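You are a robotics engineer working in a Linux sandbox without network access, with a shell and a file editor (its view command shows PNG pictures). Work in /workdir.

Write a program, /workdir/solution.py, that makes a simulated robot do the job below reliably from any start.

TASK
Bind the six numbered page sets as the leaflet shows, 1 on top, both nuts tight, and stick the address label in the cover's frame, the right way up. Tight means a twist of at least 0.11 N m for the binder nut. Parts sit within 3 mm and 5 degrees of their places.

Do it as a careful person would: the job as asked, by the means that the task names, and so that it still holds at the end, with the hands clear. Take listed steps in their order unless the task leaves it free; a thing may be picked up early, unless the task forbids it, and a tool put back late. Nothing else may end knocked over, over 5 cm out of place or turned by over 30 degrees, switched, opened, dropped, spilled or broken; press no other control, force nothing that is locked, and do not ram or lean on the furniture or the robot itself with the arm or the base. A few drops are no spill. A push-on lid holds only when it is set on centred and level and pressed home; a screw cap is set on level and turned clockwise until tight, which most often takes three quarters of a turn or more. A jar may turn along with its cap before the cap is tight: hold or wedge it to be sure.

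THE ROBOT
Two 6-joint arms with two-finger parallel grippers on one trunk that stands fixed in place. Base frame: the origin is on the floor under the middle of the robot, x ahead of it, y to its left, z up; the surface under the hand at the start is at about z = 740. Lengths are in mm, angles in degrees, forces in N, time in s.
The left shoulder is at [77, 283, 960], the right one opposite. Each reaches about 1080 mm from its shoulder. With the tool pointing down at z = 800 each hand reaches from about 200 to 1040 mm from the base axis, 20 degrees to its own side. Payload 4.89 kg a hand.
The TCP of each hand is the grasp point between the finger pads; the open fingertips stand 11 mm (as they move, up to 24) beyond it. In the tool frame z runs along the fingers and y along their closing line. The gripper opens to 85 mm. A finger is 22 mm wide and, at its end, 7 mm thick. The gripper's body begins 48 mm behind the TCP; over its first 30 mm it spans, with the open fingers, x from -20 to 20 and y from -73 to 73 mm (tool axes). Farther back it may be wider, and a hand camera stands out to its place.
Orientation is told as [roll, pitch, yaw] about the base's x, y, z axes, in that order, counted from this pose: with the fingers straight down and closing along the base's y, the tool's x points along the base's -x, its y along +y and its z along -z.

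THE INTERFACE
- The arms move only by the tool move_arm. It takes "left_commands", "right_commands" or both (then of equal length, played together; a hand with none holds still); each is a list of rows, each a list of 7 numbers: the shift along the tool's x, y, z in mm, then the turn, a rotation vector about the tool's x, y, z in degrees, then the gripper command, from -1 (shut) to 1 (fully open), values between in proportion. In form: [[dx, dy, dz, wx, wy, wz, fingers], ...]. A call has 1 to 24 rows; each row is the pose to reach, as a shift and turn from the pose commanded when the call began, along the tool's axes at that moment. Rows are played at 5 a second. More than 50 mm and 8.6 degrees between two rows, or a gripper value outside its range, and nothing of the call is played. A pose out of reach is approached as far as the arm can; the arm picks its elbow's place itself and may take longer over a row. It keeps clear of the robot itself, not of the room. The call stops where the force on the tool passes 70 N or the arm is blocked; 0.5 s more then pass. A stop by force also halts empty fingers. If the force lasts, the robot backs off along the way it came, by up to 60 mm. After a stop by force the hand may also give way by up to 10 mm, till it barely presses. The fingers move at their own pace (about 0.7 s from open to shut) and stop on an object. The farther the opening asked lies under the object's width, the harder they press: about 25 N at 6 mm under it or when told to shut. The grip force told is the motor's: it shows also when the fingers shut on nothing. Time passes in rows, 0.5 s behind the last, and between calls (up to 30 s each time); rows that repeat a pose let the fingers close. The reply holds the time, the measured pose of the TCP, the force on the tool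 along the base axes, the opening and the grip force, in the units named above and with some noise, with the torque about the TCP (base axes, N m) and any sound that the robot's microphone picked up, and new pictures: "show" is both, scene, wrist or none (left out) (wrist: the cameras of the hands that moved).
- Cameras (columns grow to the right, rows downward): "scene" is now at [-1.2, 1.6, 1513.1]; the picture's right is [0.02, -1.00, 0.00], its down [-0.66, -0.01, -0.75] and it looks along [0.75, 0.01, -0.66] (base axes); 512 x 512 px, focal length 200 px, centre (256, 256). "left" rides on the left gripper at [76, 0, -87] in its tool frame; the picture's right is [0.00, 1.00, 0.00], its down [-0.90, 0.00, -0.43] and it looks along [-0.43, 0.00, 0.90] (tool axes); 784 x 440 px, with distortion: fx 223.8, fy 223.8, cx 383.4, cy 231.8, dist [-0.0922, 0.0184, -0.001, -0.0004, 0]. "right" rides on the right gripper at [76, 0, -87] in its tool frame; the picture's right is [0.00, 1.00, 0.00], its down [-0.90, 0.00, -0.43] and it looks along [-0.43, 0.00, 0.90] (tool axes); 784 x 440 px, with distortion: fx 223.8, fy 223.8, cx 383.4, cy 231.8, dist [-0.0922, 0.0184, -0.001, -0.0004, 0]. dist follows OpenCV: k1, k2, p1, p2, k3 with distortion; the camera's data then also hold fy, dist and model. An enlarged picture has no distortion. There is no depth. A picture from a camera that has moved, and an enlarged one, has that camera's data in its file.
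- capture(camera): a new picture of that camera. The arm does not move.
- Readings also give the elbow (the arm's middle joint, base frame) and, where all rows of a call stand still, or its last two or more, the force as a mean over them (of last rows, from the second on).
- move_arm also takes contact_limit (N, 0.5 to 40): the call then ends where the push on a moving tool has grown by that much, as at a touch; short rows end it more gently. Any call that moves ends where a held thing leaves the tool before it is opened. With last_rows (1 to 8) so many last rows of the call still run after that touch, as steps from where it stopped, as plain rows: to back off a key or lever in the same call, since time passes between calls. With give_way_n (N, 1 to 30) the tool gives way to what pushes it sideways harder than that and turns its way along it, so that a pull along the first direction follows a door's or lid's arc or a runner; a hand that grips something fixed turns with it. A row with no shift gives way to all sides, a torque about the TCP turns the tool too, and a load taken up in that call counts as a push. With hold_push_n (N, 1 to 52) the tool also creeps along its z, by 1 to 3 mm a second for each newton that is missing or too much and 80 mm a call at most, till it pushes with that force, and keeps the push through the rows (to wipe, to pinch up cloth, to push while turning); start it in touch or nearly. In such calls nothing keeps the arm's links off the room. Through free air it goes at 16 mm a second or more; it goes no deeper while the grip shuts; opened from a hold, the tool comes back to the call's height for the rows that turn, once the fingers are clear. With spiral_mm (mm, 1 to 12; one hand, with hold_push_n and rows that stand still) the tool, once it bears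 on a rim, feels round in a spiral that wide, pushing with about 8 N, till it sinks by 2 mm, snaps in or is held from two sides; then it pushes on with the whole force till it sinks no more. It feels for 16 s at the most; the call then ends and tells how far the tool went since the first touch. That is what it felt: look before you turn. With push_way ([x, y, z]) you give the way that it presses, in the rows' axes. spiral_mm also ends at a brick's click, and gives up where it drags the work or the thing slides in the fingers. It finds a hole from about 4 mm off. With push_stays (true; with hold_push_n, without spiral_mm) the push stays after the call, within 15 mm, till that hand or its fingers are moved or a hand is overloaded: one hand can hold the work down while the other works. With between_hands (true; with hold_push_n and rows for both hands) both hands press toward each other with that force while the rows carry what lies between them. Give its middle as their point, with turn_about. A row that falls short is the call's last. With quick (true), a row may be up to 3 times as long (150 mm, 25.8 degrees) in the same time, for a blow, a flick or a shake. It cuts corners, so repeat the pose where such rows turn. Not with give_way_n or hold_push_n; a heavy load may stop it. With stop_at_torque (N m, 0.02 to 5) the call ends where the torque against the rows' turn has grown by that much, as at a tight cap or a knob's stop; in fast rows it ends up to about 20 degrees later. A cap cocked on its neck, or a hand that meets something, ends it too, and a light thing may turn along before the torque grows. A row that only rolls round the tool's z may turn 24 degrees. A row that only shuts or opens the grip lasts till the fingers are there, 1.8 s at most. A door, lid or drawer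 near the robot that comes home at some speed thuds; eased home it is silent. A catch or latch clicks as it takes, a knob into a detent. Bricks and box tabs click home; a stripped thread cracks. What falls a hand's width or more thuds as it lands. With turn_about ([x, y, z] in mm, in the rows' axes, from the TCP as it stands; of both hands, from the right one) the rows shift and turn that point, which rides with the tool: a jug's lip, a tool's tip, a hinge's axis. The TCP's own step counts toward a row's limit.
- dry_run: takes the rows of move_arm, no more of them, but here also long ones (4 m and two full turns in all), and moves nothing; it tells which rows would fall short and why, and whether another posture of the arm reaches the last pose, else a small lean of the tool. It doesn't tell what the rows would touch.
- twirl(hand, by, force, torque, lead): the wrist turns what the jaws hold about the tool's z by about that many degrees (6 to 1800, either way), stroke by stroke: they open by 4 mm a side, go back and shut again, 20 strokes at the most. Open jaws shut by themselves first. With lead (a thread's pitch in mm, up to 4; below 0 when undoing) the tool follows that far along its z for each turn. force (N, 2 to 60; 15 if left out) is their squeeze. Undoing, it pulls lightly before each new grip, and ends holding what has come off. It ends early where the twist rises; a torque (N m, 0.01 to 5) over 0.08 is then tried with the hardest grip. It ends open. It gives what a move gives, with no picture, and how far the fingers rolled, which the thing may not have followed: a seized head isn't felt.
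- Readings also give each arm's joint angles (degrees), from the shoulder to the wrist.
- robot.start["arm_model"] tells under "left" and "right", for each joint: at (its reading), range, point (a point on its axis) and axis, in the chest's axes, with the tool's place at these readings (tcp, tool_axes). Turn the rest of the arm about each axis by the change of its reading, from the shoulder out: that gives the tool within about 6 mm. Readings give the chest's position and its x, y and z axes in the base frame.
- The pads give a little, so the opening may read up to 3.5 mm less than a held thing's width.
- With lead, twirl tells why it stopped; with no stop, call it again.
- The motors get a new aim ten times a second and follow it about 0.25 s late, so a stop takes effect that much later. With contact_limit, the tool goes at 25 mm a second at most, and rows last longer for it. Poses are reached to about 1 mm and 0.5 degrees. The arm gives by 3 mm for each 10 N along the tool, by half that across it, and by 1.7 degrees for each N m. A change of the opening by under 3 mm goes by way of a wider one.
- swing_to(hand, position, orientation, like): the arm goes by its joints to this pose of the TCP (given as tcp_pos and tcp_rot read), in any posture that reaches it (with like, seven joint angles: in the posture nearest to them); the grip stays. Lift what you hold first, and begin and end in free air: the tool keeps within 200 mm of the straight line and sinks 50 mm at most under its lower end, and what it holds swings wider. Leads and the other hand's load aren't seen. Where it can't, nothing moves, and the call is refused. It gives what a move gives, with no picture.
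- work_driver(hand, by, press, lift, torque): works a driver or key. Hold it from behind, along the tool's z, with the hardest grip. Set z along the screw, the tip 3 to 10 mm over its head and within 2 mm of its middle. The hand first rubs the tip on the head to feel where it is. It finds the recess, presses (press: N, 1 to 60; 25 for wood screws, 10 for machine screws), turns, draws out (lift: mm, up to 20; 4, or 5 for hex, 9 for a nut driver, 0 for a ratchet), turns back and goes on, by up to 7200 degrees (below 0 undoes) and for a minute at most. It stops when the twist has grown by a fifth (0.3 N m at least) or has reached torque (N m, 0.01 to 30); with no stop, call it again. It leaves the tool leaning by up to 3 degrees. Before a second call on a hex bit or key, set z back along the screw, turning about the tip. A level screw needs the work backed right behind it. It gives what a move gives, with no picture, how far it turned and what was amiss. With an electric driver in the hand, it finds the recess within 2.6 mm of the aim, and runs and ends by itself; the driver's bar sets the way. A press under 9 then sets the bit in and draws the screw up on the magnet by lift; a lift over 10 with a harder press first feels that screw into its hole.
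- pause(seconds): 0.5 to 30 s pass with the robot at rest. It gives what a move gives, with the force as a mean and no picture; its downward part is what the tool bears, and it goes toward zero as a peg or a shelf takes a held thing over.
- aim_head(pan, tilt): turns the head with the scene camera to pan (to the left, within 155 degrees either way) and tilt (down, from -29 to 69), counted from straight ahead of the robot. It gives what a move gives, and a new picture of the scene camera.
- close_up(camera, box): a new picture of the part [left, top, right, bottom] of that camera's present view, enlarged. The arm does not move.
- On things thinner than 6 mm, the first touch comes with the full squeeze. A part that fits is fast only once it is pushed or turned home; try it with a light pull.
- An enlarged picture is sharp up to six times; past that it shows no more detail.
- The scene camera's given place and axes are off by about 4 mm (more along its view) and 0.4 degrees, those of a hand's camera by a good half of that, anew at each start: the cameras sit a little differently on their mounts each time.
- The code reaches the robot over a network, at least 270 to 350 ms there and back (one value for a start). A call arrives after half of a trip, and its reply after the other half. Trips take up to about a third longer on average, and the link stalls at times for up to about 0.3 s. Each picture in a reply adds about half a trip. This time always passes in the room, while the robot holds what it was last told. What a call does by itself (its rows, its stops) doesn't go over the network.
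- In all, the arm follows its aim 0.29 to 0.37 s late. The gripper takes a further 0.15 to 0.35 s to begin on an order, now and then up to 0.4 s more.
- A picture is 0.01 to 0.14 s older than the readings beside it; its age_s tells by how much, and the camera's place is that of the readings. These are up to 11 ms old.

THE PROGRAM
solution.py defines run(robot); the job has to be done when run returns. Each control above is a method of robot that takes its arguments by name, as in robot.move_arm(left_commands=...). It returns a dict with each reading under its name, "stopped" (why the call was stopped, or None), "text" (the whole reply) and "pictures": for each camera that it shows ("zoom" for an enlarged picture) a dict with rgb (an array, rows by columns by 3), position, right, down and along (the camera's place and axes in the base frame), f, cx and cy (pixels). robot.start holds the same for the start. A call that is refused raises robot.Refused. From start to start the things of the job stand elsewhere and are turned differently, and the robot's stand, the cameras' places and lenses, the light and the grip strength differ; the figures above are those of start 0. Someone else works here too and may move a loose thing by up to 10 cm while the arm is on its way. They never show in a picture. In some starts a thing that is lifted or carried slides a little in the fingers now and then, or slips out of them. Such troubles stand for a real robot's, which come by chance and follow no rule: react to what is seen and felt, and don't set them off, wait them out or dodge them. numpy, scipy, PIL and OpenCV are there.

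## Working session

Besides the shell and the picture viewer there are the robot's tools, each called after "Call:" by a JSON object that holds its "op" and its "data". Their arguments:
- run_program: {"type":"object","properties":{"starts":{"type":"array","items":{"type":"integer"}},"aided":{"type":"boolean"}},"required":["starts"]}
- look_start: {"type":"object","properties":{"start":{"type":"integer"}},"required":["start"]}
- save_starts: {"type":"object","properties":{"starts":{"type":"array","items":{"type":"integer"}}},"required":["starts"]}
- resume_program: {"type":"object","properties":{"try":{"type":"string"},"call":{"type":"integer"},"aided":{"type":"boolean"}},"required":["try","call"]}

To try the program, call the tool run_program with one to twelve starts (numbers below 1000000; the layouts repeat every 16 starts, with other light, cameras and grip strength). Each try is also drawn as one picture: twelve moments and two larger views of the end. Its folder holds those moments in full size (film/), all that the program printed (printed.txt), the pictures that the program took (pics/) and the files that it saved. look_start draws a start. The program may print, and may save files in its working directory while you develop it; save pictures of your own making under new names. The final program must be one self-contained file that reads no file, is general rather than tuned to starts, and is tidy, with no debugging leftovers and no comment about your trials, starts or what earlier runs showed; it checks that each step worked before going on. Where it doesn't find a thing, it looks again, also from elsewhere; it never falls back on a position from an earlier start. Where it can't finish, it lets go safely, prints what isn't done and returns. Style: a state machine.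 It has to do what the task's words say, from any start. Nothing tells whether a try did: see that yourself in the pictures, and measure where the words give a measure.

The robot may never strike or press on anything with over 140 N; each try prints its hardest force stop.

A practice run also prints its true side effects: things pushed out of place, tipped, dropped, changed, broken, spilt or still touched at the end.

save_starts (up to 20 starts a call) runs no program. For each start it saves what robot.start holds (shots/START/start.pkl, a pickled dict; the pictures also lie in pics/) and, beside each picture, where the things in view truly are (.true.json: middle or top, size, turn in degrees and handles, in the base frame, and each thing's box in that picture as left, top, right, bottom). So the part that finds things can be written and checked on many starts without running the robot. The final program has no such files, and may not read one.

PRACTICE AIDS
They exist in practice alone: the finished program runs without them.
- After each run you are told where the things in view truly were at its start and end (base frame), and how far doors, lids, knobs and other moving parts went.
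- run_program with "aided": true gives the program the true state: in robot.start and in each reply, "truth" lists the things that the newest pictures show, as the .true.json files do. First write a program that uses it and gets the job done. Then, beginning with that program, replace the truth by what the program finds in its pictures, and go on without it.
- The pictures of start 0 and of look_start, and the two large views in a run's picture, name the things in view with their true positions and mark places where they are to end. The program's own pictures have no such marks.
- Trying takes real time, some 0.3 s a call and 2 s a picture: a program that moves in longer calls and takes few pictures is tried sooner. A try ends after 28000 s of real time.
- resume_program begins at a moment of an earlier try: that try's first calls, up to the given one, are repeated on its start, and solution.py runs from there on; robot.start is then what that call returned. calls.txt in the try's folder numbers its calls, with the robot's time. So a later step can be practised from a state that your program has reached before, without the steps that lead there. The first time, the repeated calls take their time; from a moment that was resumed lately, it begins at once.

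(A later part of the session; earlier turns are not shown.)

```bash
cd /workdir; sed -n 300,530p src/d_job.py
```

```text
        hit = find(picture, lying(sheet), place, 15, span(6, 1))[0]
        NOTE("sheet", sheet.name, hit.score, hit.pose.p - place.p, hit.pose.yaw - place.yaw)
        if hit.score < 0.35 or norm(hit.pose.p - place.p) > 5:
            raise Setback(f"{sheet.name} does not lie in its place")
        self.follow_posts(picture)
        self.sheets_on += 1
        self.set_rack(self.rack, self.slots)
        return self.next_step()

    # ------------------------------------------------------------ picking loose parts

    def labels(self):
        """Places where the label may lie on its feeder, each taken as an obstacle in its turn."""
        for label in self.candidates(LABEL, LABEL_ON_FEEDER, span(60, 3), 0.6):
            self.set_feeder(label)
            yield label

    def set_feeder(self, label):
        self.rig.obstacles.update(feeder=block(label, 112, -14, 62, LABEL_ON_FEEDER), label=Box(label, vec(36, 52, 2)))

    def measure(self, kind, hand, guess, reach):
        """The exact pose of a part within reach of a guess, or None."""
        picture = self.rig.look(hand, guess.p, kind.shape.half[0] / 2 + reach + 10)
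        rough = find(picture, kind.shape, guess.at_height(TABLE + kind.thick - 2), reach, span(kind.turns, 3))[0]
        NOTE(kind.name, rough.score, rough.pose.p)
        if rough.score < 1.0:
            return None
        if kind is CLAMP_BAR:
            holes = find_holes(picture, rough.pose @ level(z=2, yaw=-90), 14, 5)
            return holes and holes.at_height(TABLE) @ level(yaw=90)
        found = find_nut(picture, rough.pose @ level(z=2))
        if not found:
            return None
        self.nut_tilt, nut = found
        NOTE("found", self.nut_tilt, nut.p, nut.yaw)
        return nut.at_height(TABLE)

    def locate(self, kind):
        """Search the table for a part, and make sure of it with a close look."""
        for guess in self.candidates(kind.shape, TABLE + 0.7 * kind.thick, span(kind.turns, 3), kind.least):
            hand = nearer_hand(guess.p)
            for view in ((-150, 220, 27), (0, 220, 9)):
                part = self.rig.visit(hand, guess.p, *view) and self.measure(kind, hand, guess, 45)
                if part:
                    return part
        raise Setback(f"the {kind.name} is not to be found")

    def side(self):
        """The side, left being positive, of the post whose nut is being worked on."""
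        return self.loose[0] if self.loose else 1 if self.turned else -1

    def seat(self, kind, heading):
        """Where the bar or the next nut is to be set on."""
        if kind is CLAMP_BAR:
            return level(*self.posts.p[:2], COVER_TOP, heading)
        return level(*self.posts.at(0, POST_ASIDE * self.side(), 0)[:2], NUT_START, heading)

    def can_reach(self, hand, pose):
        """Whether the arm gets to a pose with its forearm clear of the table."""
        x, _, z = posture(hand, pose)[2]
        return reachable(hand, pose) and (z > TABLE + 80 or x < self.posts.p[0] - TABLE_EDGE - 80)

    def pinches(self, kind, part):
        """Ways to pinch a part, the handiest first: the hand, the grip, the part's pose and headings to set it on."""
        if kind is CLAMP_BAR:
            for tilt, hand, end in itertools.product((15, 5, 25, 35), (RIGHT, LEFT), (0, 180)):
                yield hand, pinch(tilt, 180), part @ level(yaw=end), self.posts.yaw + vec(90, -90)
            return
        choices = itertools.product((RIGHT, LEFT), (0, 10, 18, 25, 32, 40, 48, 56), (0, 180), span(165, 15))
        for hand, tilt, spin, aside in sorted(
                choices, key=lambda c: c[1] + abs(c[3]) / 10 + c[2] / 40 + 12 * (c[0] == LEFT)):
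            askew = outward(hand, part.p) + aside - part.yaw
            if self.nut_tilt != 90 or abs(math.remainder(askew, 180)) <= 7.5:
                yield (hand, level(yaw=askew) @ pinch(tilt, spin), part,
                       outward(hand, self.seat(kind, 0).p) - askew + vec(0, -25, 25))

    def plan_pick(self, kind, part):
        """The first pinch that the arm reaches with room to spare, else the roomiest; or None."""
        rig = self.rig
        best, best_room = None, 5.0
        for hand, grip, lying_at, headings in self.pinches(kind, part):
            ways = approach(hand, lying_at @ grip)
            headings = [heading for heading in headings
                        if all(reachable(hand, (self.seat(kind, heading) @ grip).moved(rise * Z)) for rise in (0, 28))]
            if (headings and all(self.can_reach(hand, way) for way in ways[:2])
                    and all(rig.in_sight(ways[2], part.at(hole, 0, kind.thick)) for hole in kind.holes)):
                rows = [ways[0], *route(hand, ways[0], ways[1:], 15)]
                room = min(rig.room(rows, kind.opening), rig.room(rows, 0, spheres_at(grip.inverse(), kind)) + 5)
                if room > best_room:
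                    best, best_room = Grasp(hand, grip, ways[0], headings[0]), room
            if best_room > 10:
                break
        return best

    def drag_paths(self, kind, part):
        """Shifts that slide a part into the open: back from the binder, along it, then any way."""
        spheres, boxes = spheres_at(level(), kind) * (1, 1, 1, 0.8), self.rig.obstacles.values()
        paths = [np.cumsum([0 * X, back * X, aside * Y, length * turn(Z, angle) @ X], axis=0)
                 for back, aside, length, angle in itertools.product(
                     (0, 55), span(320, 64), (70, 110, 150), range(0, 360, 20))]
        paths.sort(key=lambda path: np.linalg.norm(np.diff(path, axis=0), axis=1).sum()
                   + 10 * max(880, norm((part.p + path[-1] - SHOULDER[RIGHT])[:2])))
        least = min(5, clearance([part], spheres, boxes) - 1)
        for path in paths:
            places = [part.moved(shift) for shift in polyline(path)]
            if (spheres_at(places[-1], kind)[:, 0].min() > self.posts.p[0] - TABLE_EDGE + 35
                    and clearance(places[-1:], spheres, boxes) > 20 and clearance(places, spheres, boxes) > least):
                yield path

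    def presses(self, kind, part, least):
        """The hands and poses that can put shut fingertips on top of a part."""
        spots = sorted((0.94 * sphere[0] for sphere in kind.spheres), key=abs)
        for tilt, along, hand, aside, spin in itertools.product(
                range(12, 62, 8), spots, (RIGHT, LEFT), (0, -25, 25, -55, 55, -85, 85), (90, 180)):
            point = part.at(along, 0, kind.thick)
            press = pressing(point, tool_axes(outward(hand, point) + aside, tilt, spin))
            if self.can_reach(hand, press) and self.rig.room(approach(hand, press), 0) > least:
                yield hand, press

    def plan_drag(self, kind, part):
        """The hand, its pose on the part, and shifts that bring the part within reach or at least nearer."""
        paths = list(self.drag_paths(kind, part))
        enough = [path for path in paths[:30] if self.plan_pick(kind, part.moved(path[-1]))]
        for least in (8, 1):
            presses = list(self.presses(kind, part, least))
            for path, (hand, press) in itertools.product(enough + paths, presses):
                if all(self.can_reach(hand, press.moved(shift)) for shift in path):
                    rows = [press.moved(shift) for shift in polyline([*path, path[-1] + 40 * Z])]
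                    if self.rig.room(rows, 0) > least:
                        return hand, press, path[1:]
        raise Setback(f"the {kind.name} is out of reach")

    def drag(self, kind, part):
        """Slide a part that cannot be pinched where it lies, with the fingertips on top of it."""
        rig = self.rig
        hand, press, shifts = self.plan_drag(kind, part)
        NOTE("drag", hand, press.p, shifts)
        ways = approach(hand, press)
        rig.park(other(hand))
        rig.opening[hand] = 0.0
        rig.travel(hand, ways[4])
        rig.move(hand, ways[3], ways[2], ways[1], press.moved(7 * Z))
        if rig.touch(hand, press.moved(-5 * Z), 3) is None:
            raise Setback(f"the {kind.name} is not under the fingertips")
        rig.wipe(hand, [rig.aim[hand].moved(shift) for shift in shifts], 6)
        rig.move(hand, within_reach(hand, rig.aim[hand].moved(40 * Z)))

    def take_hold(self, hand, kind):
        """Shut the fingers on a part. Returns their opening."""
        if abs(self.rig.fingers(hand, 0) - kind.width + 0.8) > 2.5:
            raise Setback(f"the {kind.name} is not between the fingers")
        return self.rig.width(hand)

    def find_grasp(self, kind):
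        """Find a part, and bring it within reach if need be. Returns a way to pinch it."""
        for _ in range(4):
            part = self.locate(kind)
            grasp = self.plan_pick(kind, part)
            if grasp:
                return grasp
            self.drag(kind, part)
        raise Setback(f"the {kind.name} is still out of reach")

    def pick_part(self, kind):
        rig = self.rig
        if not next(self.labels(), None):
            raise Setback("the label feeder is not in sight")
        grasp = self.find_grasp(kind)
        hand, ways = grasp.hand, approach(grasp.hand, grasp.pick)
        rig.park(other(hand))
        rig.opening[hand] = kind.opening
        rig.travel(hand, ways[4])
        rig.move(hand, ways[3], ways[2])
        part = grasp.pick @ grasp.grip.inverse()
        seen = part if self.nut_tilt == 90 else self.measure(kind, hand, part, 25)
        if not seen or norm(seen.p - part.p) > 8 or norm(turn_vector(part.R.T @ seen.R)) > 8:
            raise Setback(f"the {kind.name} has been moved")
        ways = approach(hand, seen @ grasp.grip)
        rig.move(hand, ways[1])
        if (rig.touch(hand, ways[0], 6, step=5) or 0) > 3:
            for name, side in FINGER_MARKS.items():
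                rig.obstacles[name] = Box(ways[0] @ level(0, side * (kind.opening / 2 + 6), 20), vec(11, 4, 4))
            raise Setback("the fingers came down on something")
        self.take_hold(hand, kind)
        rig.obstacles = {name: box for name, box in rig.obstacles.items() if name not in FINGER_MARKS}
        too_high = (rig.pose(hand) @ grasp.grip.inverse()).p[2] - TABLE
        self.grasp = grasp._replace(grip=grasp.grip.moved(too_high * Z), pick=ways[0])
        rig.move(hand, *ways[1:], step=30)

    def set_on(self, kind, goal, depth):
        """Lower the part in hand over the post tips until it has sunk by a depth, and let go of it."""
        rig = self.rig
        hand, grip = self.grasp[:2]

        def sunk():
            NOTE("sunk", POST_TOP - (rig.pose(hand) @ grip.inverse()).p[2], (rig.pose(hand) @ grip.inverse()).p - goal.p)
            return POST_TOP - (rig.pose(hand) @ grip.inverse()).p[2]

        hover = goal.at_height(POST_TOP + 4) @ grip
        rig.move(hand, hover.moved(5 * Z))
        rig.settle(hand, hover, grip.inverse().p)
        rig.lower(hand, depth + 8, 4, step=2)
        if sunk() < 1.8:
            rig.feel_for_hole(hand)
        if sunk() < depth - 1.2:
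            rig.move(hand, hover.moved(5 * Z))
            raise Setback(f"the {kind.name} does not go over the post")
        rig.fingers(hand, kind.opening)
        self.grasp = None
        rig.move(hand, *corridor(hand, rig.aim[hand])[1:3])

    # ------------------------------------------------------------ clamp bar

    def pick_bar(self):
        self.pick_part(CLAMP_BAR)
        return self.set_bar

    def set_bar(self):
        rig = self.rig
        hand, grip, _, heading = self.grasp
        beside = (self.seat(CLAMP_BAR, heading) @ grip).moved(self.posts.R @ vec(-60, 0, 26))
        rig.travel(hand, corridor(hand, beside)[2], spheres_at(grip.inverse(), CLAMP_BAR))
        rig.move(hand, beside)
        face = rig.pose(hand) @ grip.inverse() @ level(z=BAR_THICK, yaw=-90)
        holes = find_holes(rig.look(hand, face.p, 55), face, 14, 2)
        if not holes:
            raise Setback("the bar's holes are not in sight")
        NOTE("bar in hand", face.inverse().at(*holes.p), holes.yaw - face.yaw)
        self.grasp = self.grasp._replace(grip=(holes @ level(z=-BAR_THICK, yaw=90)).inverse() @ rig.pose(hand))
        seat = self.seat(CLAMP_BAR, self.posts.yaw + 90 * np.sign(math.sin(math.radians(heading - self.posts.yaw))))
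        self.set_on(CLAMP_BAR, seat, POST_TOP - COVER_TOP - 1.5)
```

```bash
cd /workdir; cat src/c_rig.py src/z_dev.py
```

```text
# ---------------------------------------------------------------- arms and cameras

class Rig:
    """The robot's controls in terms of poses, with what is known to stand in the way."""

    def __init__(self, robot):
        self.robot = robot
        self.now = robot.start
        self.lens = dict(robot.start["pictures"])
        self.table = {camera: table_colour(log_colours(data)) for camera, data in self.lens.items()}
        self.mount = {LEFT: level(), RIGHT: level()}
        self.head_shift = np.zeros(3)   # what the head camera's given place is off by
        self.opening = {LEFT: 85.0, RIGHT: 85.0}
        self.aim = {hand: self.pose(hand) for hand in (LEFT, RIGHT)}    # the commanded poses
        self.obstacles = {}

    def call(self, control, **arguments):
        try:
            self.now = {**self.now, **getattr(self.robot, control)(**arguments)}
        except self.robot.Refused as refusal:
            raise Setback(f"{control} was refused: {refusal}") from refusal
        return self.now

    def pose(self, hand):
        axes = Rotation.from_euler("xyz", self.now[hand + "_tcp_rot"], degrees=True).as_matrix()
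        return Pose(vec(*self.now[hand + "_tcp_pos"]), axes @ FINGERS_DOWN)

    def width(self, hand):
        return self.now[hand + "_width"]

    def force(self, hand):
        return vec(*self.now[hand + "_contact_force"])

    def torque(self, hand, about):
        lever = (self.pose(hand).p - about) / 1000
        return vec(*self.now[hand + "_ft_torque"]) + np.cross(lever, self.force(hand))

    def twist(self, hand, about):
        """The torque about the upright through a point, as the mean of several readings."""
        readings = [self.torque(hand, about)[2]]
        for _ in range(3):
            self.call("pause", seconds=0.5)
            readings.append(self.torque(hand, about)[2])
        return float(np.mean(readings))

    def play(self, hand, poses, **options):
        """Pass through poses that are a row apart. Returns why the arm stopped early, or None."""
        for first in range(0, len(poses), 24):
            batch = poses[first:first + 24]
            steps = [self.aim[hand].inverse() @ pose for pose in batch]
            rows = [[float(v) for v in (*step.p, *turn_vector(step.R), self.opening[hand] / 42.5 - 1)]
                    for step in steps]
            stopped = self.call("move_arm", **{hand + "_commands": rows}, **options)["stopped"]
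            if stopped or "hold_push_n" in options:
                self.aim[hand] = self.pose(hand)
            else:
                self.track(hand, batch[-1])
                if norm(self.pose(hand).p - batch[-1].p) > 15:
                    raise Setback(f"the {hand} arm fell short")
            if stopped:
                return stopped
        return None

    def track(self, hand, goal):
        """Keep the commanded pose true to the measured one, unless a load bends the arm."""
        bent = norm(self.force(hand)) > 3.5
        self.aim[hand] = goal.toward(self.pose(hand), 0 if bent else 0.3 if self.arrived(hand, goal) else 1)

    def arrived(self, hand, goal):
        miss = goal.inverse() @ self.pose(hand)
        return norm(miss.p) < 2.5 and norm(turn_vector(miss.R)) < 1.2

    def follow(self, hand, poses, **options):
        """Pass through poses where nothing should stop the arm."""
        stopped = self.play(hand, poses, **options)
        if stopped:
            raise Setback(stopped)

    def move(self, hand, *ways, step=45.0, rest=0):
        self.follow(hand, route(hand, self.aim[hand], ways, step) + [ways[-1]] * rest)

    def shift(self, hand, by, **options):
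        self.move(hand, self.aim[hand].moved(by), **options)

    def touch(self, hand, goal, limit, step=3.0):
        """Move gently toward a goal until something is met. Returns the way left then, else None."""
        start = self.aim[hand]
        if not self.play(hand, route(hand, start, [goal], step), contact_limit=limit):
            return None
        way = goal.p - start.p
        share = (self.pose(hand).p - start.p) @ way / (way @ way)
        self.aim[hand] = start.toward(goal, share)
        return (1 - share) * norm(way)

    def lower(self, hand, depth, limit, step=3.0):
        return self.touch(hand, self.aim[hand].moved(-depth * Z), limit, step)

    def settle(self, hand, goal, point):
        """Go to a pose in free air, making up for the arm's sideways error at a point of the tool frame."""
        if self.touch(hand, goal, 4, step=5) is not None:
            raise Setback("the part in hand met something")
        for _ in range(3):
            error = (goal.at(*point) - self.pose(hand).at(*point)) * (1, 1, 0)
            if norm(error) < 0.55 or norm(self.force(hand)) > 3.5:
                break
            self.shift(hand, error)
        NOTE("settled", goal.at(*point) - self.pose(hand).at(*point))

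    def pushing(self, hand, force):
        """The options for a call in which the hand keeps pushing straight down."""
        return {"hold_push_n": force, "push_way": [float(v) for v in -self.aim[hand].R[2]]}

    def wipe(self, hand, ways, force):
        """Slide the hand along a surface that it presses on."""
        rows = [self.aim[hand]] * 3 + route(hand, self.aim[hand], ways, 6)
        for first in range(0, len(rows), 24):
            batch = [row.at_height(self.aim[hand].p[2]) for row in rows[first:first + 24]]
            self.follow(hand, batch, **self.pushing(hand, force))

    def feel_for_hole(self, hand):
        self.play(hand, [self.aim[hand]] * 3, spiral_mm=4, **self.pushing(hand, 6))
        NOTE(self.now["text"][-400:])

    def fingers(self, hand, opening):
        self.opening[hand] = opening
        self.call("move_arm", **{hand + "_commands": [[0, 0, 0, 0, 0, 0, opening / 42.5 - 1]] * 2})
        return self.width(hand)

    def room(self, poses, opening, load=()):
        """The clearance of a hand at these poses; load holds spheres for what it carries."""
        return clearance(poses, np.vstack([hand_spheres(opening), *load]), self.obstacles.values())

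    def in_sight(self, pose, point):
        """Whether the camera of a hand at this pose has a free view of a point."""
        line = np.array(polyline([pose.at(*CAMERA_AT), point], 8))
        return all(box.gap(line, 3) > 0 for box in self.obstacles.values())

    def travel(self, hand, goal, load=()):
        """Go to a pose by the simplest way that keeps clear of the obstacles."""
        start, home = self.aim[hand], self.home(hand)

        def raised(pose, height, back=0.0):
            return within_reach(hand, pose.at_height(max(pose.p[2], height)).moved(-back * X))

        def spare(ways):
            return self.room(route(hand, start, ways, 30), self.opening[hand], load)

        choices = [[goal]] + [[raised(start, height, back), raised(goal, height, back), goal]
                              for height, back in ((930, 0), (1000, 60), (1080, 150))]
        choices.append([raised(start, 1080, 150), home, raised(goal, 1080, 150), goal])
        wanted = min(25, self.room([start, goal], self.opening[hand], load) - 2)
        ways = max(choices, key=lambda ways: min(wanted, spare(ways)))
        self.move(hand, *[within_reach(hand, row) for row in route(hand, start, ways, 40)[:-1]], goal)

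    def home(self, hand):
        """Where a hand waits, out of the other's way and of the head camera's view."""
        return Pose(vec(560, SHOULDER[hand][1], 1220), tool_axes(0, 0, 0))

    def park(self, *hands):
        for hand in hands:
            if norm(self.pose(hand).p - self.home(hand).p) > 20:
                self.travel(hand, self.home(hand))

    def withdraw(self, hand):
        """Let go, and draw the hand back along its fingers and up into free air."""
        if self.pose(hand).p[2] < 940:
            if self.opening[hand] == 0 and self.width(hand) > 0.6:
                self.fingers(hand, self.width(hand) + 12)
            start = self.aim[hand]
            back = within_reach(hand, start @ level(z=-45))
            self.move(hand, back, within_reach(hand, back.moved(70 * Z)), step=15)

    def viewpoint(self, hand, point, spin, distance, least_tilt):
        """A pose from which the hand's camera looks at a point."""
        sight = CAMERA_AXES @ vec(0, -0.087, 0.996)
        for farther, tilt in itertools.product((0, 40, 80, 160), range(least_tilt, 60, 3)):
            axes = tool_axes(outward(hand, point), tilt, spin)
            pose = Pose(point - axes @ (CAMERA_AT + (distance + farther) * sight), axes)
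            if reachable(hand, pose, 15) and self.room([pose], 85) > 15:
                return pose
        return None

    def visit(self, hand, point, *view):
        """Bring a hand, open, to look at a point, with the other one out of the way. Returns whether it could."""
        pose = self.viewpoint(hand, point, *view)
        if pose:
            self.park(other(hand))
            self.opening[hand] = 85.0
            self.travel(hand, pose)
        return pose is not None

    def aim_head(self, pan, tilt):
        self.lens["scene"] = self.call("aim_head", pan=pan, tilt=tilt)["pictures"]["scene"]

    def look(self, camera, point, radius):
        """An enlarged picture of what lies within a radius of a point."""
        lens = self.lens[camera]
        if camera == "scene":
            eye = Pose(vec(*lens["position"]), np.column_stack([lens["right"], lens["down"], lens["along"]]))
            eye = eye.moved(self.head_shift)
        else:
            self.call("pause", seconds=0.5)
            eye = self.pose(camera) @ Pose(CAMERA_AT, CAMERA_AXES) @ self.mount[camera]
        local = eye.inverse().at(*point)
        slope = local[:2] / local[2]
        k1, k2 = lens.get("dist", (0, 0))[:2]
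        square = min(slope @ slope, 3.0)
        middle = vec(lens["cx"], lens["cy"]) + lens["f"] * slope * (1 + k1 * square + k2 * square ** 2)
        size = vec(*lens["rgb"].shape[1::-1])
        half = size * np.clip(lens["f"] * radius / local[2] / size[1], 1 / 12, 0.498)
        middle = middle.clip(half, size - half)
        box = [int(round(v)) for v in (*(middle - half), *(middle + half))]
        data = self.call("close_up", camera=camera, box=box)["pictures"]["zoom"]
        return Picture(data, eye, self.table[camera])




# ---- dev tail
import pickle, traceback, base64
np.set_printoptions(precision=2, suppress=True, linewidth=200)
LOG = open('log.txt', 'w')
NCALL = [0]
def NOTE(*a):
    print('   #', *[round(v, 3) if isinstance(v, float) else v for v in a], file=LOG, flush=True)
_call = Rig.call
def call(self, control, **kw):
    r = _call(self, control, **kw)
    NCALL[0] += 1
    if r.get('time', 0) > 1700: raise SystemExit('too long')
    hs = [h for h in (LEFT, RIGHT) if h + '_commands' in kw]
    if hs:
        h = hs[0]
        print(NCALL[0], r['time'], h[0], len(kw[h + '_commands']), r[h + '_tcp_pos'], r[h + '_tcp_rot'], 'F', r[h + '_contact_force'], 'T', r[h + '_ft_torque'], 'w', r[h + '_width'], r[h + '_finger_force'],
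              (r['stopped'] or '')[:110], *[l for l in r['text'].split('\n') if 'sound' in l.lower() or 'microphone' in l.lower()], file=LOG, flush=True)
    else:
        print(NCALL[0], r.get('time'), control, kw.get('camera', ''), *([r[kw['camera'] + k] for k in ('_tcp_pos', '_tcp_rot')] if kw.get('camera', 'scene') != 'scene' else []), file=LOG, flush=True)
    for t in self.now.pop('truth', []) if self.now is not self.robot.start else []:
        TRUTH[t['name'], t['centre'][2] > 825] = t
        key = (t['name'], tuple(t['centre']), t['yaw'], t['tilt'])
        if key not in SEEN:
            SEEN.add(key); print('      T', *key, t['foot_top_z'], file=LOG, flush=True)
    return r
SEEN = set()
TRUTH = {}
Rig.call = call
def wrap(name):
    f = getattr(Job, name)
    def g(self):
        print('==', name, 'after call', NCALL[0], file=LOG, flush=True)
        d = {k: v for k, v in self.__dict__.items() if k not in ('rig', 'print')}
        r = {k: v for k, v in self.rig.__dict__.items() if k not in ('robot', 'now', 'lens')}
        r['lens'] = {c: {k: (v if k != 'rgb' else v.shape) for k, v in l.items()} for c, l in self.rig.lens.items()}
        with np.printoptions(precision=6, threshold=99999, linewidth=99999):
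            print(NCALL[0], repr((name, d, r)).replace('\n', ' '), file=open('states.txt', 'a'))
        try:
            return f(self)
        except Setback as e:
            print('!! SETBACK', name, e, file=LOG, flush=True); raise
    g.__name__ = name
    setattr(Job, name, g)
for n in STATES if 'STATES' in globals() else 'recover finish survey calibrate pick_sheet thread_sheet check_sheet find_feeder pick_bar set_bar pick_nut set_nut turn_nut peel_label lay_label press_label inspect'.split():
    if hasattr(Job, n): wrap(n)
array = np.array
float32 = np.float32
RESUME = None
def run(robot):
    if RESUME:
        robot.start = {**robot.pause(seconds=0.5), 'pictures': {}}
    job = Job(robot)
    if RESUME:
        NCALL[0], (name, d, r) = RESUME
        NCALL[0] += 1
        for l in r['lens'].values(): l['rgb'] = np.zeros(l['rgb'], np.uint8)
        job.__dict__.update(d); job.rig.__dict__.update(r)
        job.survey = getattr(job, name)
    job.run()
```

```bash
cd /workdir; cat src/a_base.py
```

```text
"""Bind six numbered page sets in a post binder and stick the address label on its cover.

Lengths are in mm, angles in degrees, forces in N and torques in N m, all in the base frame.
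"""
import itertools
import math
from collections import Counter, namedtuple

import cv2
import numpy as np
from scipy.optimize import least_squares
from scipy.spatial.transform import Rotation

X, Y, Z = np.eye(3)
LEFT, RIGHT = "left", "right"

# The robot.
SHOULDER = {LEFT: np.array([60.0, 420.0, 960.0]), RIGHT: np.array([60.0, -420.0, 960.0])}
WRIST_ASIDE = {LEFT: -134.0, RIGHT: 134.0}
ARM_LENGTH = 817.0
ARM_FOLDED = 290.0
SPIN_LIMIT = 171.0
FINGERS_DOWN = np.diag([-1.0, 1.0, -1.0])
FINGERTIP = 23.5                    # beyond the TCP, with the fingers nearly shut
CAMERA_AT = np.array([76.0, 0.0, -87.0])
CAMERA_AXES = np.array([[0.0, -0.9026, -0.4305], [1.0, 0.0, 0.0], [0.0, -0.4305, 0.9026]])
WATCHING = (-150, 240, 30)          # spin, distance and least tilt of a hand that watches the posts

# Heights at the workplace, and the parts' sizes.
TABLE = 740.0
TABLE_EDGE = 272.0                  # in front of the posts
BACK_COVER = 802.0
POST_RIM = 834.3                    # where a post's rounded tip begins
POST_TOP = 836.0
POST_BEHIND = 62.0                  # from the binder's middle
POST_ASIDE = 40.0
SHEET_THICK = 2.45
SHEET_DEPTH = 148.0
HOLE_INSET = 12.0
COVER_TOP = 819.3
FRAME_AHEAD = 78.0                  # from the posts
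SLOT_PITCH, SLOT_RISE, FIRST_SLOT_TOP = 34.0, 4.0, 896.0
TAB_HEIGHT = 18.0
BAR_THICK, BAR_WIDTH = 9.0, 18.0
NUT_THICK, NUT_WIDTH = 13.0, 23.5
NUT_START = 833.0                   # a nut's underside where the thread begins
THREAD_PITCH = 0.8
LABEL_ON_FEEDER = 816.0
TIGHT = 0.11                        # the twist asked for
WELL_TIGHT = 0.16                   # the twist aimed at, as far as the grip bears it

# The sheets in the leaflet's order. Colours are the log ratios red/green and blue/green
# and the log brightness over the table's.
Sheet = namedtuple("Sheet", "name tab_aside colour")
SHEETS = (
    Sheet("page set 6", -87.5, (0.20, 0.27, 0.55)),
    Sheet("page set 5", -52.5, (-0.21, 0.20, 0.55)),
    Sheet("page set 4", -17.5, (-0.22, -0.32, 0.45)),
    Sheet("page set 3", 17.5, (0.10, -0.63, 0.45)),
    Sheet("page set 2", 52.5, (0.31, -0.53, 0.40)),
    Sheet("page set 1", 87.5, (0.52, -0.11, 0.25)),
    Sheet("front cover", None, (-0.20, 0.27, -0.45)),
)


class Setback(Exception):
    """A step did not work out."""


# ---------------------------------------------------------------- geometry

def vec(*values):
    return np.array(values, float)


def norm(vector):
    return float(np.linalg.norm(vector))


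def turn(axis, degrees):
    return Rotation.from_rotvec(axis * math.radians(degrees)).as_matrix()


def turn_vector(matrix):
    return np.degrees(Rotation.from_matrix(matrix).as_rotvec())


def bearing(vector):
    return math.degrees(math.atan2(vector[1], vector[0]))


def stages(start, end, size):
    """Even steps of at most a size that lead from start to end."""
    return list(np.linspace(start, end, math.ceil(abs(end - start) / size) + 1)[1:])


def polyline(corners, step=20.0):
    return [point for a, b in zip(corners, corners[1:]) for point in np.linspace(a, b, int(norm(b - a) / step) + 2)]


class Pose(namedtuple("Pose", "p R")):
    """A position and the three axes, as columns, of a hand or a thing."""

    def __matmul__(self, other):
        return Pose(self.p + self.R @ other.p, self.R @ other.R)

    def inverse(self):
        return Pose(-self.R.T @ self.p, self.R.T)

    def at(self, *local):
        return self.p + self.R @ local

    def moved(self, shift):
        return Pose(self.p + shift, self.R)

    def toward(self, goal, share):
        return Pose(self.p + share * (goal.p - self.p), self.R @ turn(turn_vector(self.R.T @ goal.R), share))

    def at_height(self, z):
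        return self.moved((z - self.p[2]) * Z)

    @property
    def yaw(self):
        return bearing(self.R[:, 0])


def level(x=0.0, y=0.0, z=0.0, yaw=0.0):
    return Pose(vec(x, y, z), turn(Z, yaw))


def tool_axes(heading, tilt, spin):
    """Fingers tilted from straight down toward heading; spin 0 puts the camera on the underside."""
    return turn(Z, heading) @ turn(Y, -tilt) @ turn(Z, spin) @ FINGERS_DOWN


def other(hand):
    return LEFT if hand == RIGHT else RIGHT


def outward(hand, point):
    return bearing(point - SHOULDER[hand])


def posture(hand, pose):
    """The reach that the arm has to spare at a pose, its last joint's angle and where its forearm ends."""
    wrist = pose.at(0, 0, -242) - SHOULDER[hand]
    aside = WRIST_ASIDE[hand]
    swing = math.atan2(wrist[1], wrist[0]) - math.asin(aside / max(norm(wrist[:2]), 200))
    across = vec(-math.sin(swing), math.cos(swing), 0)
    link = np.cross(across, pose.R[:, 2])
    link /= norm(link)
    forearm = wrist + 100 * link - aside * across
    return ARM_LENGTH - norm(forearm), -bearing(pose.R.T @ link), SHOULDER[hand] + forearm


def reachable(hand, pose, spare=4.0):
    reach, spin, _ = posture(hand, pose)
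    return spare <= reach <= ARM_LENGTH - ARM_FOLDED and abs(spin) <= SPIN_LIMIT


def within_reach(hand, pose):
    """The pose, drawn toward the shoulder as far as the arm needs."""
    inward = -turn(Z, outward(hand, pose.p)) @ X
    for _ in range(4):
        pose = pose.moved(inward * max(0.0, 10 - posture(hand, pose)[0]))
    return pose


def between(hand, start, end, step=45.0):
    """Rows from start to end, going the way round that the last joint allows."""
    spin_a, spin_b = posture(hand, start)[1], posture(hand, end)[1]
    unspun = start.R @ turn(Z, -spin_a)
    swing = turn_vector(unspun.T @ end.R @ turn(Z, -spin_b))
    angle = norm(swing + (spin_b - spin_a) * Z)
    count = max(1, math.ceil(norm(end.p - start.p) / step), math.ceil(angle / 8.3))
    return [Pose(start.p + (end.p - start.p) * t,
                 unspun @ turn(swing, t) @ turn(Z, spin_a + (spin_b - spin_a) * t))
            for t in np.arange(1, count + 1) / count]


def route(hand, start, ways, step=45.0):
    return [row for a, b in zip([start, *ways], ways) for row in between(hand, a, b, step)]


def hand_spheres(opening):
    """The hand's shape as rows of x, y, z and radius in the tool frame."""
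    pad = opening / 2
    knuckle = vec(pad + 25, -27 - pad ** 2 / 140)
    elbow = vec(55.5 + pad / 4, -63.5 - pad / 2)
    finger = [(x, pad + 4, z, 4) for x in (-7, 7) for z in (19, 8, -3)]
    finger += [(x, y, z, 7) for x in (-7, 7) for y, z in ((pad + 9, -16), knuckle, (knuckle + elbow) / 2, elbow)]
    finger.append((0, 22, -62, 22))
    body = [(0, 0, z, 42) for z in range(-105, -280, -35)] + [(81, 0, -97, 31), (48, 0, -110, 22)]
    return np.array(finger + [(x, -y, z, r) for x, y, z, r in finger] + body, float)


class Box(namedtuple("Box", "pose half")):
    """An obstacle."""

    def gap(self, centres, radii):
        beyond = np.abs((centres - self.pose.p) @ self.pose.R) - self.half
        distance = np.linalg.norm(beyond.clip(0), axis=1) + beyond.max(axis=1).clip(None, 0)
        return float((distance - radii).min())


def block(pose, back, front, aside, top, bottom=TABLE):
    """An upright obstacle, measured from a pose."""
    middle = (pose @ level((back + front) / 2)).at_height((bottom + top) / 2)
    return Box(middle, vec((back - front) / 2, aside, (top - bottom) / 2))


def clearance(poses, spheres, boxes):
    """The smallest gap between a hand at these poses and the obstacles or the table."""
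    centres = np.vstack([pose.p + spheres[:, :3] @ pose.R.T for pose in poses])
    radii = np.tile(spheres[:, 3], len(poses))
    over_table = (centres[:, 2] - radii - TABLE)[radii > 10].min(initial=99)
    return min([over_table] + [box.gap(centres, radii) for box in boxes])


def pinch(tilt, spin):
    """The hand's pose for holding a flat part, counted from the middle of the part's underside."""
    axes = tool_axes(0, tilt, spin)
    tip = vec(min(6, tilt / 4), 0, 1.8 + 11 * math.sin(math.radians(tilt)))
    return Pose(tip - FINGERTIP * axes[:, 2], axes)


def rolling(point, heading, tilt):
    """The hand's pose for rolling a nut over about a point between the fingertips."""
    axes = tool_axes(heading, tilt, 0)
    return Pose(point - (FINGERTIP - 4.5) * axes[:, 2], axes)


def label_grip(tilt):
    """The hand's pose for holding the label by its near right corner, counted from the label's middle."""
    axes = tool_axes(0, tilt, 90)
    return Pose(vec(-11.3, -45.5, -0.7) - 30 * axes[:, 2], axes)


def pressing(point, axes):
    """The hand's pose with the lowest edge of its shut fingertips at a point."""
    lowest = -np.sign(axes[2].round(2)) * (11, 7, 0) + FINGERTIP * Z
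    return Pose(point - axes @ lowest, axes)


def corridor(hand, pose, way=Z):
    """Poses that lead from a grasp into free air: first along a way, then up."""
    out = pose.moved(55 * way / way[2])
    higher = [within_reach(hand, out.at_height(pose.p[2] + rise)) for rise in (105, 150)]
    return [pose, pose.moved(20 * way), within_reach(hand, out), *higher]
```

```bash
cd /workdir; cat src/b_vision.py
```

```text
# ---------------------------------------------------------------- pictures

class Picture:
    """An undistorted picture as white-balanced log colours, with its camera's pose."""

    def __init__(self, data, camera, usual):
        self.camera = camera
        self.focal, self.centre = data["f"], vec(data["cx"], data["cy"])
        colours = log_colours(data)
        cast = (usual[2] - usual[0]) / 2
        self.colours = colours - np.float32([-cast, 0, cast]) - table_colour(colours, usual).mean()

    def flat(self, plane, a, b):
        """The colours at the points a, b of a plane, and whether the picture shows them."""
        points = plane.p + a[..., None] * plane.R[:, 0] + b[..., None] * plane.R[:, 1]
        local = (points - self.camera.p) @ self.camera.R
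        pixels = self.centre - 0.5 + self.focal * local[..., :2] / local[..., 2:].clip(1)
        shown = ((pixels >= 0) & (pixels < self.colours.shape[1::-1])).all(axis=-1)
        colours = cv2.remap(self.colours, pixels.clip(-9, 9999).astype(np.float32), None,
                            cv2.INTER_LINEAR, borderMode=cv2.BORDER_REPLICATE)
        return colours, shown

    def ray(self, point, origin, normal):
        """Where the line of sight through a point meets another plane."""
        way = point - self.camera.p
        return self.camera.p + way * ((origin - self.camera.p) @ normal) / (way @ normal)


def log_colours(data):
    return np.log(data["rgb"].astype(np.float32) + 10)


def table_like(colours):
    green = colours[..., 1] - (colours[..., 0] + colours[..., 2]) / 2
    return ((green - 0.06) / 0.1).clip(0, 1)


def table_colour(colours, usual=np.float32([4.2, 4.4, 4.2])):
    """The colour of the dark green table in a picture, or the usual one if too little of it shows."""
    table = colours[(table_like(colours) > 0.9) & (colours[..., 1] < usual[1] + 0.35)]
    return np.median(table, axis=0) if len(table) > 500 else usual


def untinted(colours):
    return ((0.35 - np.abs(colours[..., 2] - colours[..., 0])) / 0.2).clip(0, 1)


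def pale_on_table(colours, res):
    table = table_like(colours)
    return (1 - table) * untinted(colours) * (colours[..., 0] / 0.35).clip(0, 1) - table


def grey_on_table(colours, res):
    table = table_like(colours)
    return (1 - table) * untinted(colours) - table


def bright(colours, res):
    return (colours[..., 0] / 0.5 - 0.3).clip(0, 1)


def blue_on_orange(colours, res):
    return (colours[..., 2] - colours[..., 0]).clip(-0.5, 0.4)


def redness(colours, res):
    return colours[..., 0]


def spots(colours, res):
    """How much each point differs from the surface around it."""
    coded = (colours * 70 + 128).clip(0, 255).astype(np.uint8)
    around = (cv2.medianBlur(coded, int(7.5 / res) * 2 + 1) - np.float32(127.5)) / 70
    return np.linalg.norm(cv2.GaussianBlur(colours, (0, 0), 1) - around, axis=-1).clip(0, 0.4) / 0.4


def edges(colours, res):
    """The direction of the edges, as the cosine and sine of twice its angle; shadows count less."""
    tints = cv2.GaussianBlur(colours - 0.85 * colours.mean(axis=-1, keepdims=True), (0, 0), 1.3)
    along_b, along_a = np.gradient(tints, res, axis=(0, 1))
    doubled = ((along_a + 1j * along_b) ** 2).sum(axis=-1)
    strength = cv2.GaussianBlur((along_a ** 2 + along_b ** 2).sum(axis=-1), (0, 0), 0.7 / res)
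    return np.dstack([doubled.real, doubled.imag]) / (strength[..., None] + 0.001)


def likeness(colours, colour):
    red = colours[..., 0] - colours[..., 1] - colour[0]
    blue = colours[..., 2] - colours[..., 1] - colour[1]
    bright = colours.mean(axis=-1) - colour[2]
    return np.exp(-(red ** 2 + blue ** 2) / 0.03 - bright ** 2 / 0.5)


def rim(distance, width):
    """Weights that compare a band inside an outline with a band outside it."""
    return -distance * np.exp(-distance ** 2 / (2 * width ** 2))


def rectangle(a, b, half_a, half_b):
    return np.maximum(np.abs(a) - half_a, np.abs(b) - half_b)


def island(distance, shore):
    """Weights that compare all of a thing with the ground around it, leaving out its sides."""
    return (distance < 0) - 1.0 * ((distance > shore) & (distance < shore + 10))


def leaflet_foot(a, b):
    return rim(rectangle(a - 100, b, 100, 210), 12) * (a < 60)


def round_edge(offset, radius, width):
    """Weights for the edges that run round a centre, from each point's offset as a complex number."""
    doubled = np.exp(2j * np.angle(offset) - (abs(offset) - radius) ** 2 / (2 * width ** 2))
    return np.dstack([doubled.real, doubled.imag])


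def nut_profile(a, b):
    return rim(np.minimum(rectangle(a - 2, b, 4.5, 11.5), rectangle(a + 2.5, b, 4, 5.5)), 2)


def frame_line(a, b):
    off = rectangle(a, b, 39.4, 56.4) / 1.2
    return (1 - off ** 2) * np.exp(-off ** 2 / 2)


# What to look for: a feature of the colours, weights over the thing's outline,
# half the size of that pattern, and the size of a cell.
Shape = namedtuple("Shape", "feature weights half res")
BINDER = Shape(blue_on_orange, lambda a, b: rim(rectangle(a, b, 76, 107), 5), (90, 120), 3.0)
LEAFLET = Shape(pale_on_table, leaflet_foot, (60, 240), 6.0)
BAR = Shape(pale_on_table, lambda a, b: island(rectangle(a, b, 73, 8), 8), (92, 27), 2.0)
NUT = Shape(grey_on_table, lambda a, b: island(np.hypot(a, b) - 11, 7), (29, 29), 2.0)
BAR_ON_COVER = Shape(redness, lambda a, b: rim(rectangle(a, b, 75, 9), 1.5), (80, 14), 0.7)
LABEL = Shape(bright, lambda a, b: island(rectangle(a, b, 33, 49), 3), (47, 63), 3.0)
LABEL_EDGES = Shape(redness, lambda a, b: rim(rectangle(a, b, 34, 50), 1.0), (37, 53), 0.4)
FRAME = Shape(redness, frame_line, (44, 61), 0.4)
HOLE_PAIR = Shape(spots, lambda a, b: rim(np.hypot(a, np.abs(b) - POST_ASIDE) - 3.4, 1.0), (7, 47), 0.5)
HOLE = Shape(spots, lambda a, b: rim(np.hypot(a, b) - 3.4, 0.35), (8, 8), 0.15)
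NUT_HOLE = Shape(spots, lambda a, b: rim(np.hypot(a, b) - 3.0, 0.4), (8, 8), 0.15)
NUT_COLLAR = Shape(edges, lambda a, b: round_edge(a + 1j * b, 6.0, 0.2), (9, 9), 0.2)
NUT_ON_RIM = Shape(grey_on_table, nut_profile, (12, 17), 0.5)

Hit = namedtuple("Hit", "score pose")


def lying(sheet):
    """The shape of a sheet that lies flat, and so in brighter light than in the rack."""
    return Shape(lambda colours, res: likeness(colours, np.add(sheet.colour, (0, 0, 0.3))),
                 lambda a, b: rim(rectangle(a, b, SHEET_DEPTH / 2, 105.5), 2.5), (82, 113), 1.0)


def printed(picture, label):
    """The shape of the print on the label's far left part, as a picture shows it."""
    def weights(a, b):
        ink = picture.flat(label, a, b)[0][..., 0]
        part = rectangle(a - 14, b - 20, 19, 29) < 0
        return (ink - ink[part].mean()) * part

    return Shape(redness, weights, (36, 52), 0.4)


def grid(half, res):
    return np.meshgrid(*[np.arange(-n, n + 1) * res for n in np.ceil(np.array(half) / res)])


def summit(scores):
    """The highest cell of a map, to a fraction of a cell, counted from the map's middle."""
    row, column = np.unravel_index(scores.argmax(), scores.shape)
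    place = []
    for line, k in ((scores[row], column), (scores[:, column], row)):
        bend = line[k - 1] - 2 * line[k] + line[k + 1] if 0 < k < len(line) - 1 else 0
        place.append(k - (len(line) - 1) / 2 + ((line[k - 1] - line[k + 1]) / (2 * bend) if bend else 0))
    return vec(*place), (row, column)


def find(picture, shape, plane, reach, angles=(0,), count=1):
    """The best places for a shape that lies in a plane, within reach of the plane's origin."""
    half = np.max([np.abs(turn(Z, angle)[:2, :2]) @ shape.half for angle in angles], axis=0)
    colours, shown = picture.flat(plane, *grid(half + reach, shape.res))
    feature = shape.feature(colours, shape.res).astype(np.float32)
    feature[~shown] = np.median(feature)
    a, b = grid(half, shape.res)
    maps = []
    for angle in np.radians(angles):
        cos, sin = math.cos(angle), math.sin(angle)
        weights = shape.weights(a * cos + b * sin, b * cos - a * sin)
        weights /= np.where(weights > 0, weights.clip(0).sum(), (-weights).clip(0).sum())
        maps.append(cv2.matchTemplate(feature, weights.astype(np.float32), cv2.TM_CCORR))
    best, which = np.max(maps, axis=0), np.argmax(maps, axis=0)
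    hits = []
    for _ in range(count):
        place, cell = summit(best)
        hits.append(Hit(float(best[cell]), plane @ level(*place * shape.res, 0, angles[which[cell]])))
        cv2.circle(best, (int(cell[1]), int(cell[0])), int(min(shape.half) / shape.res), -1.0, -1)
    return hits


def span(limit, step):
    return np.arange(-limit, limit + step / 2, step)


def pair_pose(first, second, normal):
    """The pose midway between two holes or posts, with y from the first to the second."""
    along = (second - first) / norm(second - first)
    return Pose((first + second) / 2, np.column_stack([np.cross(along, normal), along, normal]))


def find_holes(picture, plane, reach, turned, sags=(0,)):
    """The pose of a part's two holes, which may sag below a plane, or None. Their spacing tells their distance."""
    hits = [find(picture, HOLE_PAIR, plane @ level(z=-sag), reach, span(turned, 1))[0] for sag in sags]
    rough = max(hits, key=lambda hit: hit.score).pose
    holes = [find(picture, HOLE, rough @ level(0, side * POST_ASIDE), 3.5)[0] for side in (-1, 1)]
    scale = 2 * POST_ASIDE / norm(holes[1].pose.p - holes[0].pose.p)
    if min(hole.score for hole in holes) > 0.25 and abs(scale - 1) < 0.07:
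        eye = picture.camera.p
        return pair_pose(*[eye + scale * (hole.pose.p - eye) for hole in holes], plane.R[:, 2])
    return None


def find_nut(picture, top):
    """How far a nut is tilted (0, 90 or 180), and its pose with x along a level axis; or None."""
    NOTE("nut scores", *[find(picture, shape, top.moved(rise * Z), 7, angles)[0].score for shape, rise, angles in ((NUT_COLLAR, 0, (0,)), (NUT_HOLE, 0, (0,)), (NUT_ON_RIM, 4, span(180, 10)))])
    for tilt, shape, rise, angles, least in ((180, NUT_COLLAR, 0, (0,), 1.3), (0, NUT_HOLE, 0, (0,), 0.45),
                                             (90, NUT_ON_RIM, 4, span(180, 10), 1.45)):
        hit = find(picture, shape, top.moved(rise * Z), 7, angles)[0]
        if hit.score > least:
            return tilt, hit.pose
    return None


def tip_outline(picture, tip, width):
    """Weights for the edges of a post's upper end, as the camera sees it."""
    foot = complex(*tip.inverse().at(*picture.ray(tip.p - 6 * Z, tip.p, Z))[:2])

    def weights(a, b):
        share = ((a + 1j * b) / foot).real.clip(0, 1)
        return round_edge(a + 1j * b - share * foot, 2.5, width) * (share < 1)[..., None]

    return weights


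def find_post_tips(picture, posts, reach):
    """The tips of the right and the left post, or None."""
    right, left = (tip_outline(picture, posts @ level(0, side * POST_ASIDE), 0.5) for side in (-1, 1))
    pair = Shape(edges, lambda a, b: right(a, b + POST_ASIDE) + left(a, b - POST_ASIDE), (8, 48), 0.3)
    rough = find(picture, pair, posts, reach, span(reach / 8, 0.5))[0].pose
    guesses = [rough @ level(0, side * POST_ASIDE) for side in (-1, 1)]
    play = reach / 2 - 1
    tips = [find(picture, Shape(edges, tip_outline(picture, guess, 0.15), (7, 7), 0.15), guess, play)[0]
            for guess in guesses]
    NOTE("tips", tips[0].score, tips[1].score)
    if min(tip.score for tip in tips) > 1.4 and abs(norm(tips[1].pose.p - tips[0].pose.p) - 2 * POST_ASIDE) < 9:
        return [tip.pose.p for tip in tips]
    return None


def find_rack(picture, around, reach):
    """The pose of the rack's first slot and the slot of each sheet, read from the tabs; or None."""
    res = 2.0
    a, b = grid(reach, res)

    def evidence(sheet, slot):
        tab = sheet.tab_aside is not None
        height = FIRST_SLOT_TOP + slot * SLOT_RISE + (TAB_HEIGHT / 2 if tab else -6)
        plane = around.at_height(height) @ level(slot * SLOT_PITCH, sheet.tab_aside if tab else 0)
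        colours, shown = picture.flat(plane, a, b)
        match = np.float32(likeness(colours, sheet.colour) * shown)
        return cv2.GaussianBlur(match, (0, 0), 4, sigmaY=5, borderType=cv2.BORDER_CONSTANT)

    maps = np.array([[evidence(sheet, slot) for slot in range(len(SHEETS))] for sheet in SHEETS])
    _, (row, column) = summit(np.log(maps.max(axis=1) + 0.02).sum(axis=0))
    scores = maps[:, :, row, column]
    slots = [int(slot) for slot in scores[:-1].argmax(axis=1)]
    slots += [slot for slot in range(len(SHEETS)) if slot not in slots]
    if len(slots) != len(SHEETS) or scores[range(len(SHEETS)), slots].min() < 0.12:
        return None
    near = np.hypot(a - a[row, column], b - b[row, column]) < 12
    model = np.array([(slot * SLOT_PITCH, sheet.tab_aside) for sheet, slot in zip(SHEETS[:-1], slots)])
    seen = model + [summit(maps[k, slot] * near)[0] * res for k, slot in enumerate(slots[:-1])]
    fit = least_squares(lambda v: (model @ turn(Z, v[2])[:2, :2].T + v[:2] - seen).ravel(),
                        [a[row, column], b[row, column], 0], loss="soft_l1").x
    return around @ level(fit[0], fit[1], 0, fit[2]), slots


def fit_mount(sightings, posts):
    """A hand camera's offset on its mount and the posts' pose from views of their tips, or None if these disagree."""
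    def unpack(v):
        return Pose(v[:3], turn(v[3:6], 1)), posts @ level(v[6], v[7], 0, v[8])

    def misfit(v):
        mount, true_posts = unpack(v)
        errors = []
        for camera, tips in sightings:
            true_camera = camera @ mount
            for side, tip in zip((-1, 1), tips):
                way = true_camera.R @ camera.R.T @ (tip - camera.p)
                seen = true_camera.p + way * (POST_RIM - true_camera.p[2]) / way[2]
                errors += list((seen - true_posts.at(0, side * POST_ASIDE, 0))[:2] / 0.15)
        return np.r_[errors, v[:3] / (2, 2, 4), v[3:6] / 0.25]

    fit = least_squares(misfit, np.zeros(9))
    return unpack(fit.x) if np.abs(fit.fun[:-6]).max() < 7 else None
```

```bash
cd /workdir/runs; for d in 047_start*; do echo "=== $d: grips gentle $(grep -c '# GRIP 1' $d/log.txt) full $(grep -c '# GRIP 0' $d/log.txt)"; grep -E '# (SLIP|RIGHTING|SETBACK|rolls)' $d/log.txt | cut -c1-170; done
```

```text
=== 047_start12: grips gentle 15 full 14
   # SLIP 1 [ 814.6 -221.7  916.2] 20.6 True
   # SLIP 1 [ 803.4 -224.5  916.9] 21.3 False
   # SLIP 1 [ 797.3 -226.5  880.5] 20.5 True
=== 047_start149: grips gentle 18 full 17
=== 047_start153: grips gentle 18 full 17
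=== 047_start159: grips gentle 17 full 16
   # SLIP 1 [ 762.2 -379.7  916.6] 19.6 True
=== 047_start25: grips gentle 17 full 17
   # SLIP 1 [ 767.  -391.3  915.1] 20.8 True
=== 047_start49: grips gentle 0 full 0
   # SETBACK the nut is not between the fingers
   # SETBACK the left arm fell short
   # SETBACK the left arm fell short
   # SETBACK the left arm fell short
   # SETBACK the left arm fell short
   # SETBACK the left arm fell short
   # SETBACK the left arm fell short
   # SETBACK the left arm fell short
   # SETBACK the left arm fell short
   # SETBACK the left arm fell short
   # SETBACK the left arm fell short
   # SETBACK the left arm fell short
   # SETBACK the left arm fell short
   # SETBACK the left arm fell short
   # SETBACK the left arm fell short
   # SETBACK the left arm fell short
   # SETBACK the left arm fell short
   # SETBACK the left arm fell short
   # SETBACK the left arm fell short
   # SETBACK the left arm fell short
=== 047_start5: grips gentle 16 full 15
   # SETBACK the nut is not between the fingers
=== 047_start50: grips gentle 16 full 15
   # SETBACK the nut is not between the fingers
   # SLIP 0 [ 834.8 -204.6  916.7] 0.1 True
   # SLIP 1 [ 922.3 -109.5  894.2] 22.6 True
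   # SLIP 1 [ 916.5 -127.   904.8] 20.4 True
```

```bash
cd /workdir/runs; grep -n -B2 -A60 '== pick_sheet' 047_start49/log.txt | cut -c1-220 | head -120
```

```text
(no output)
```

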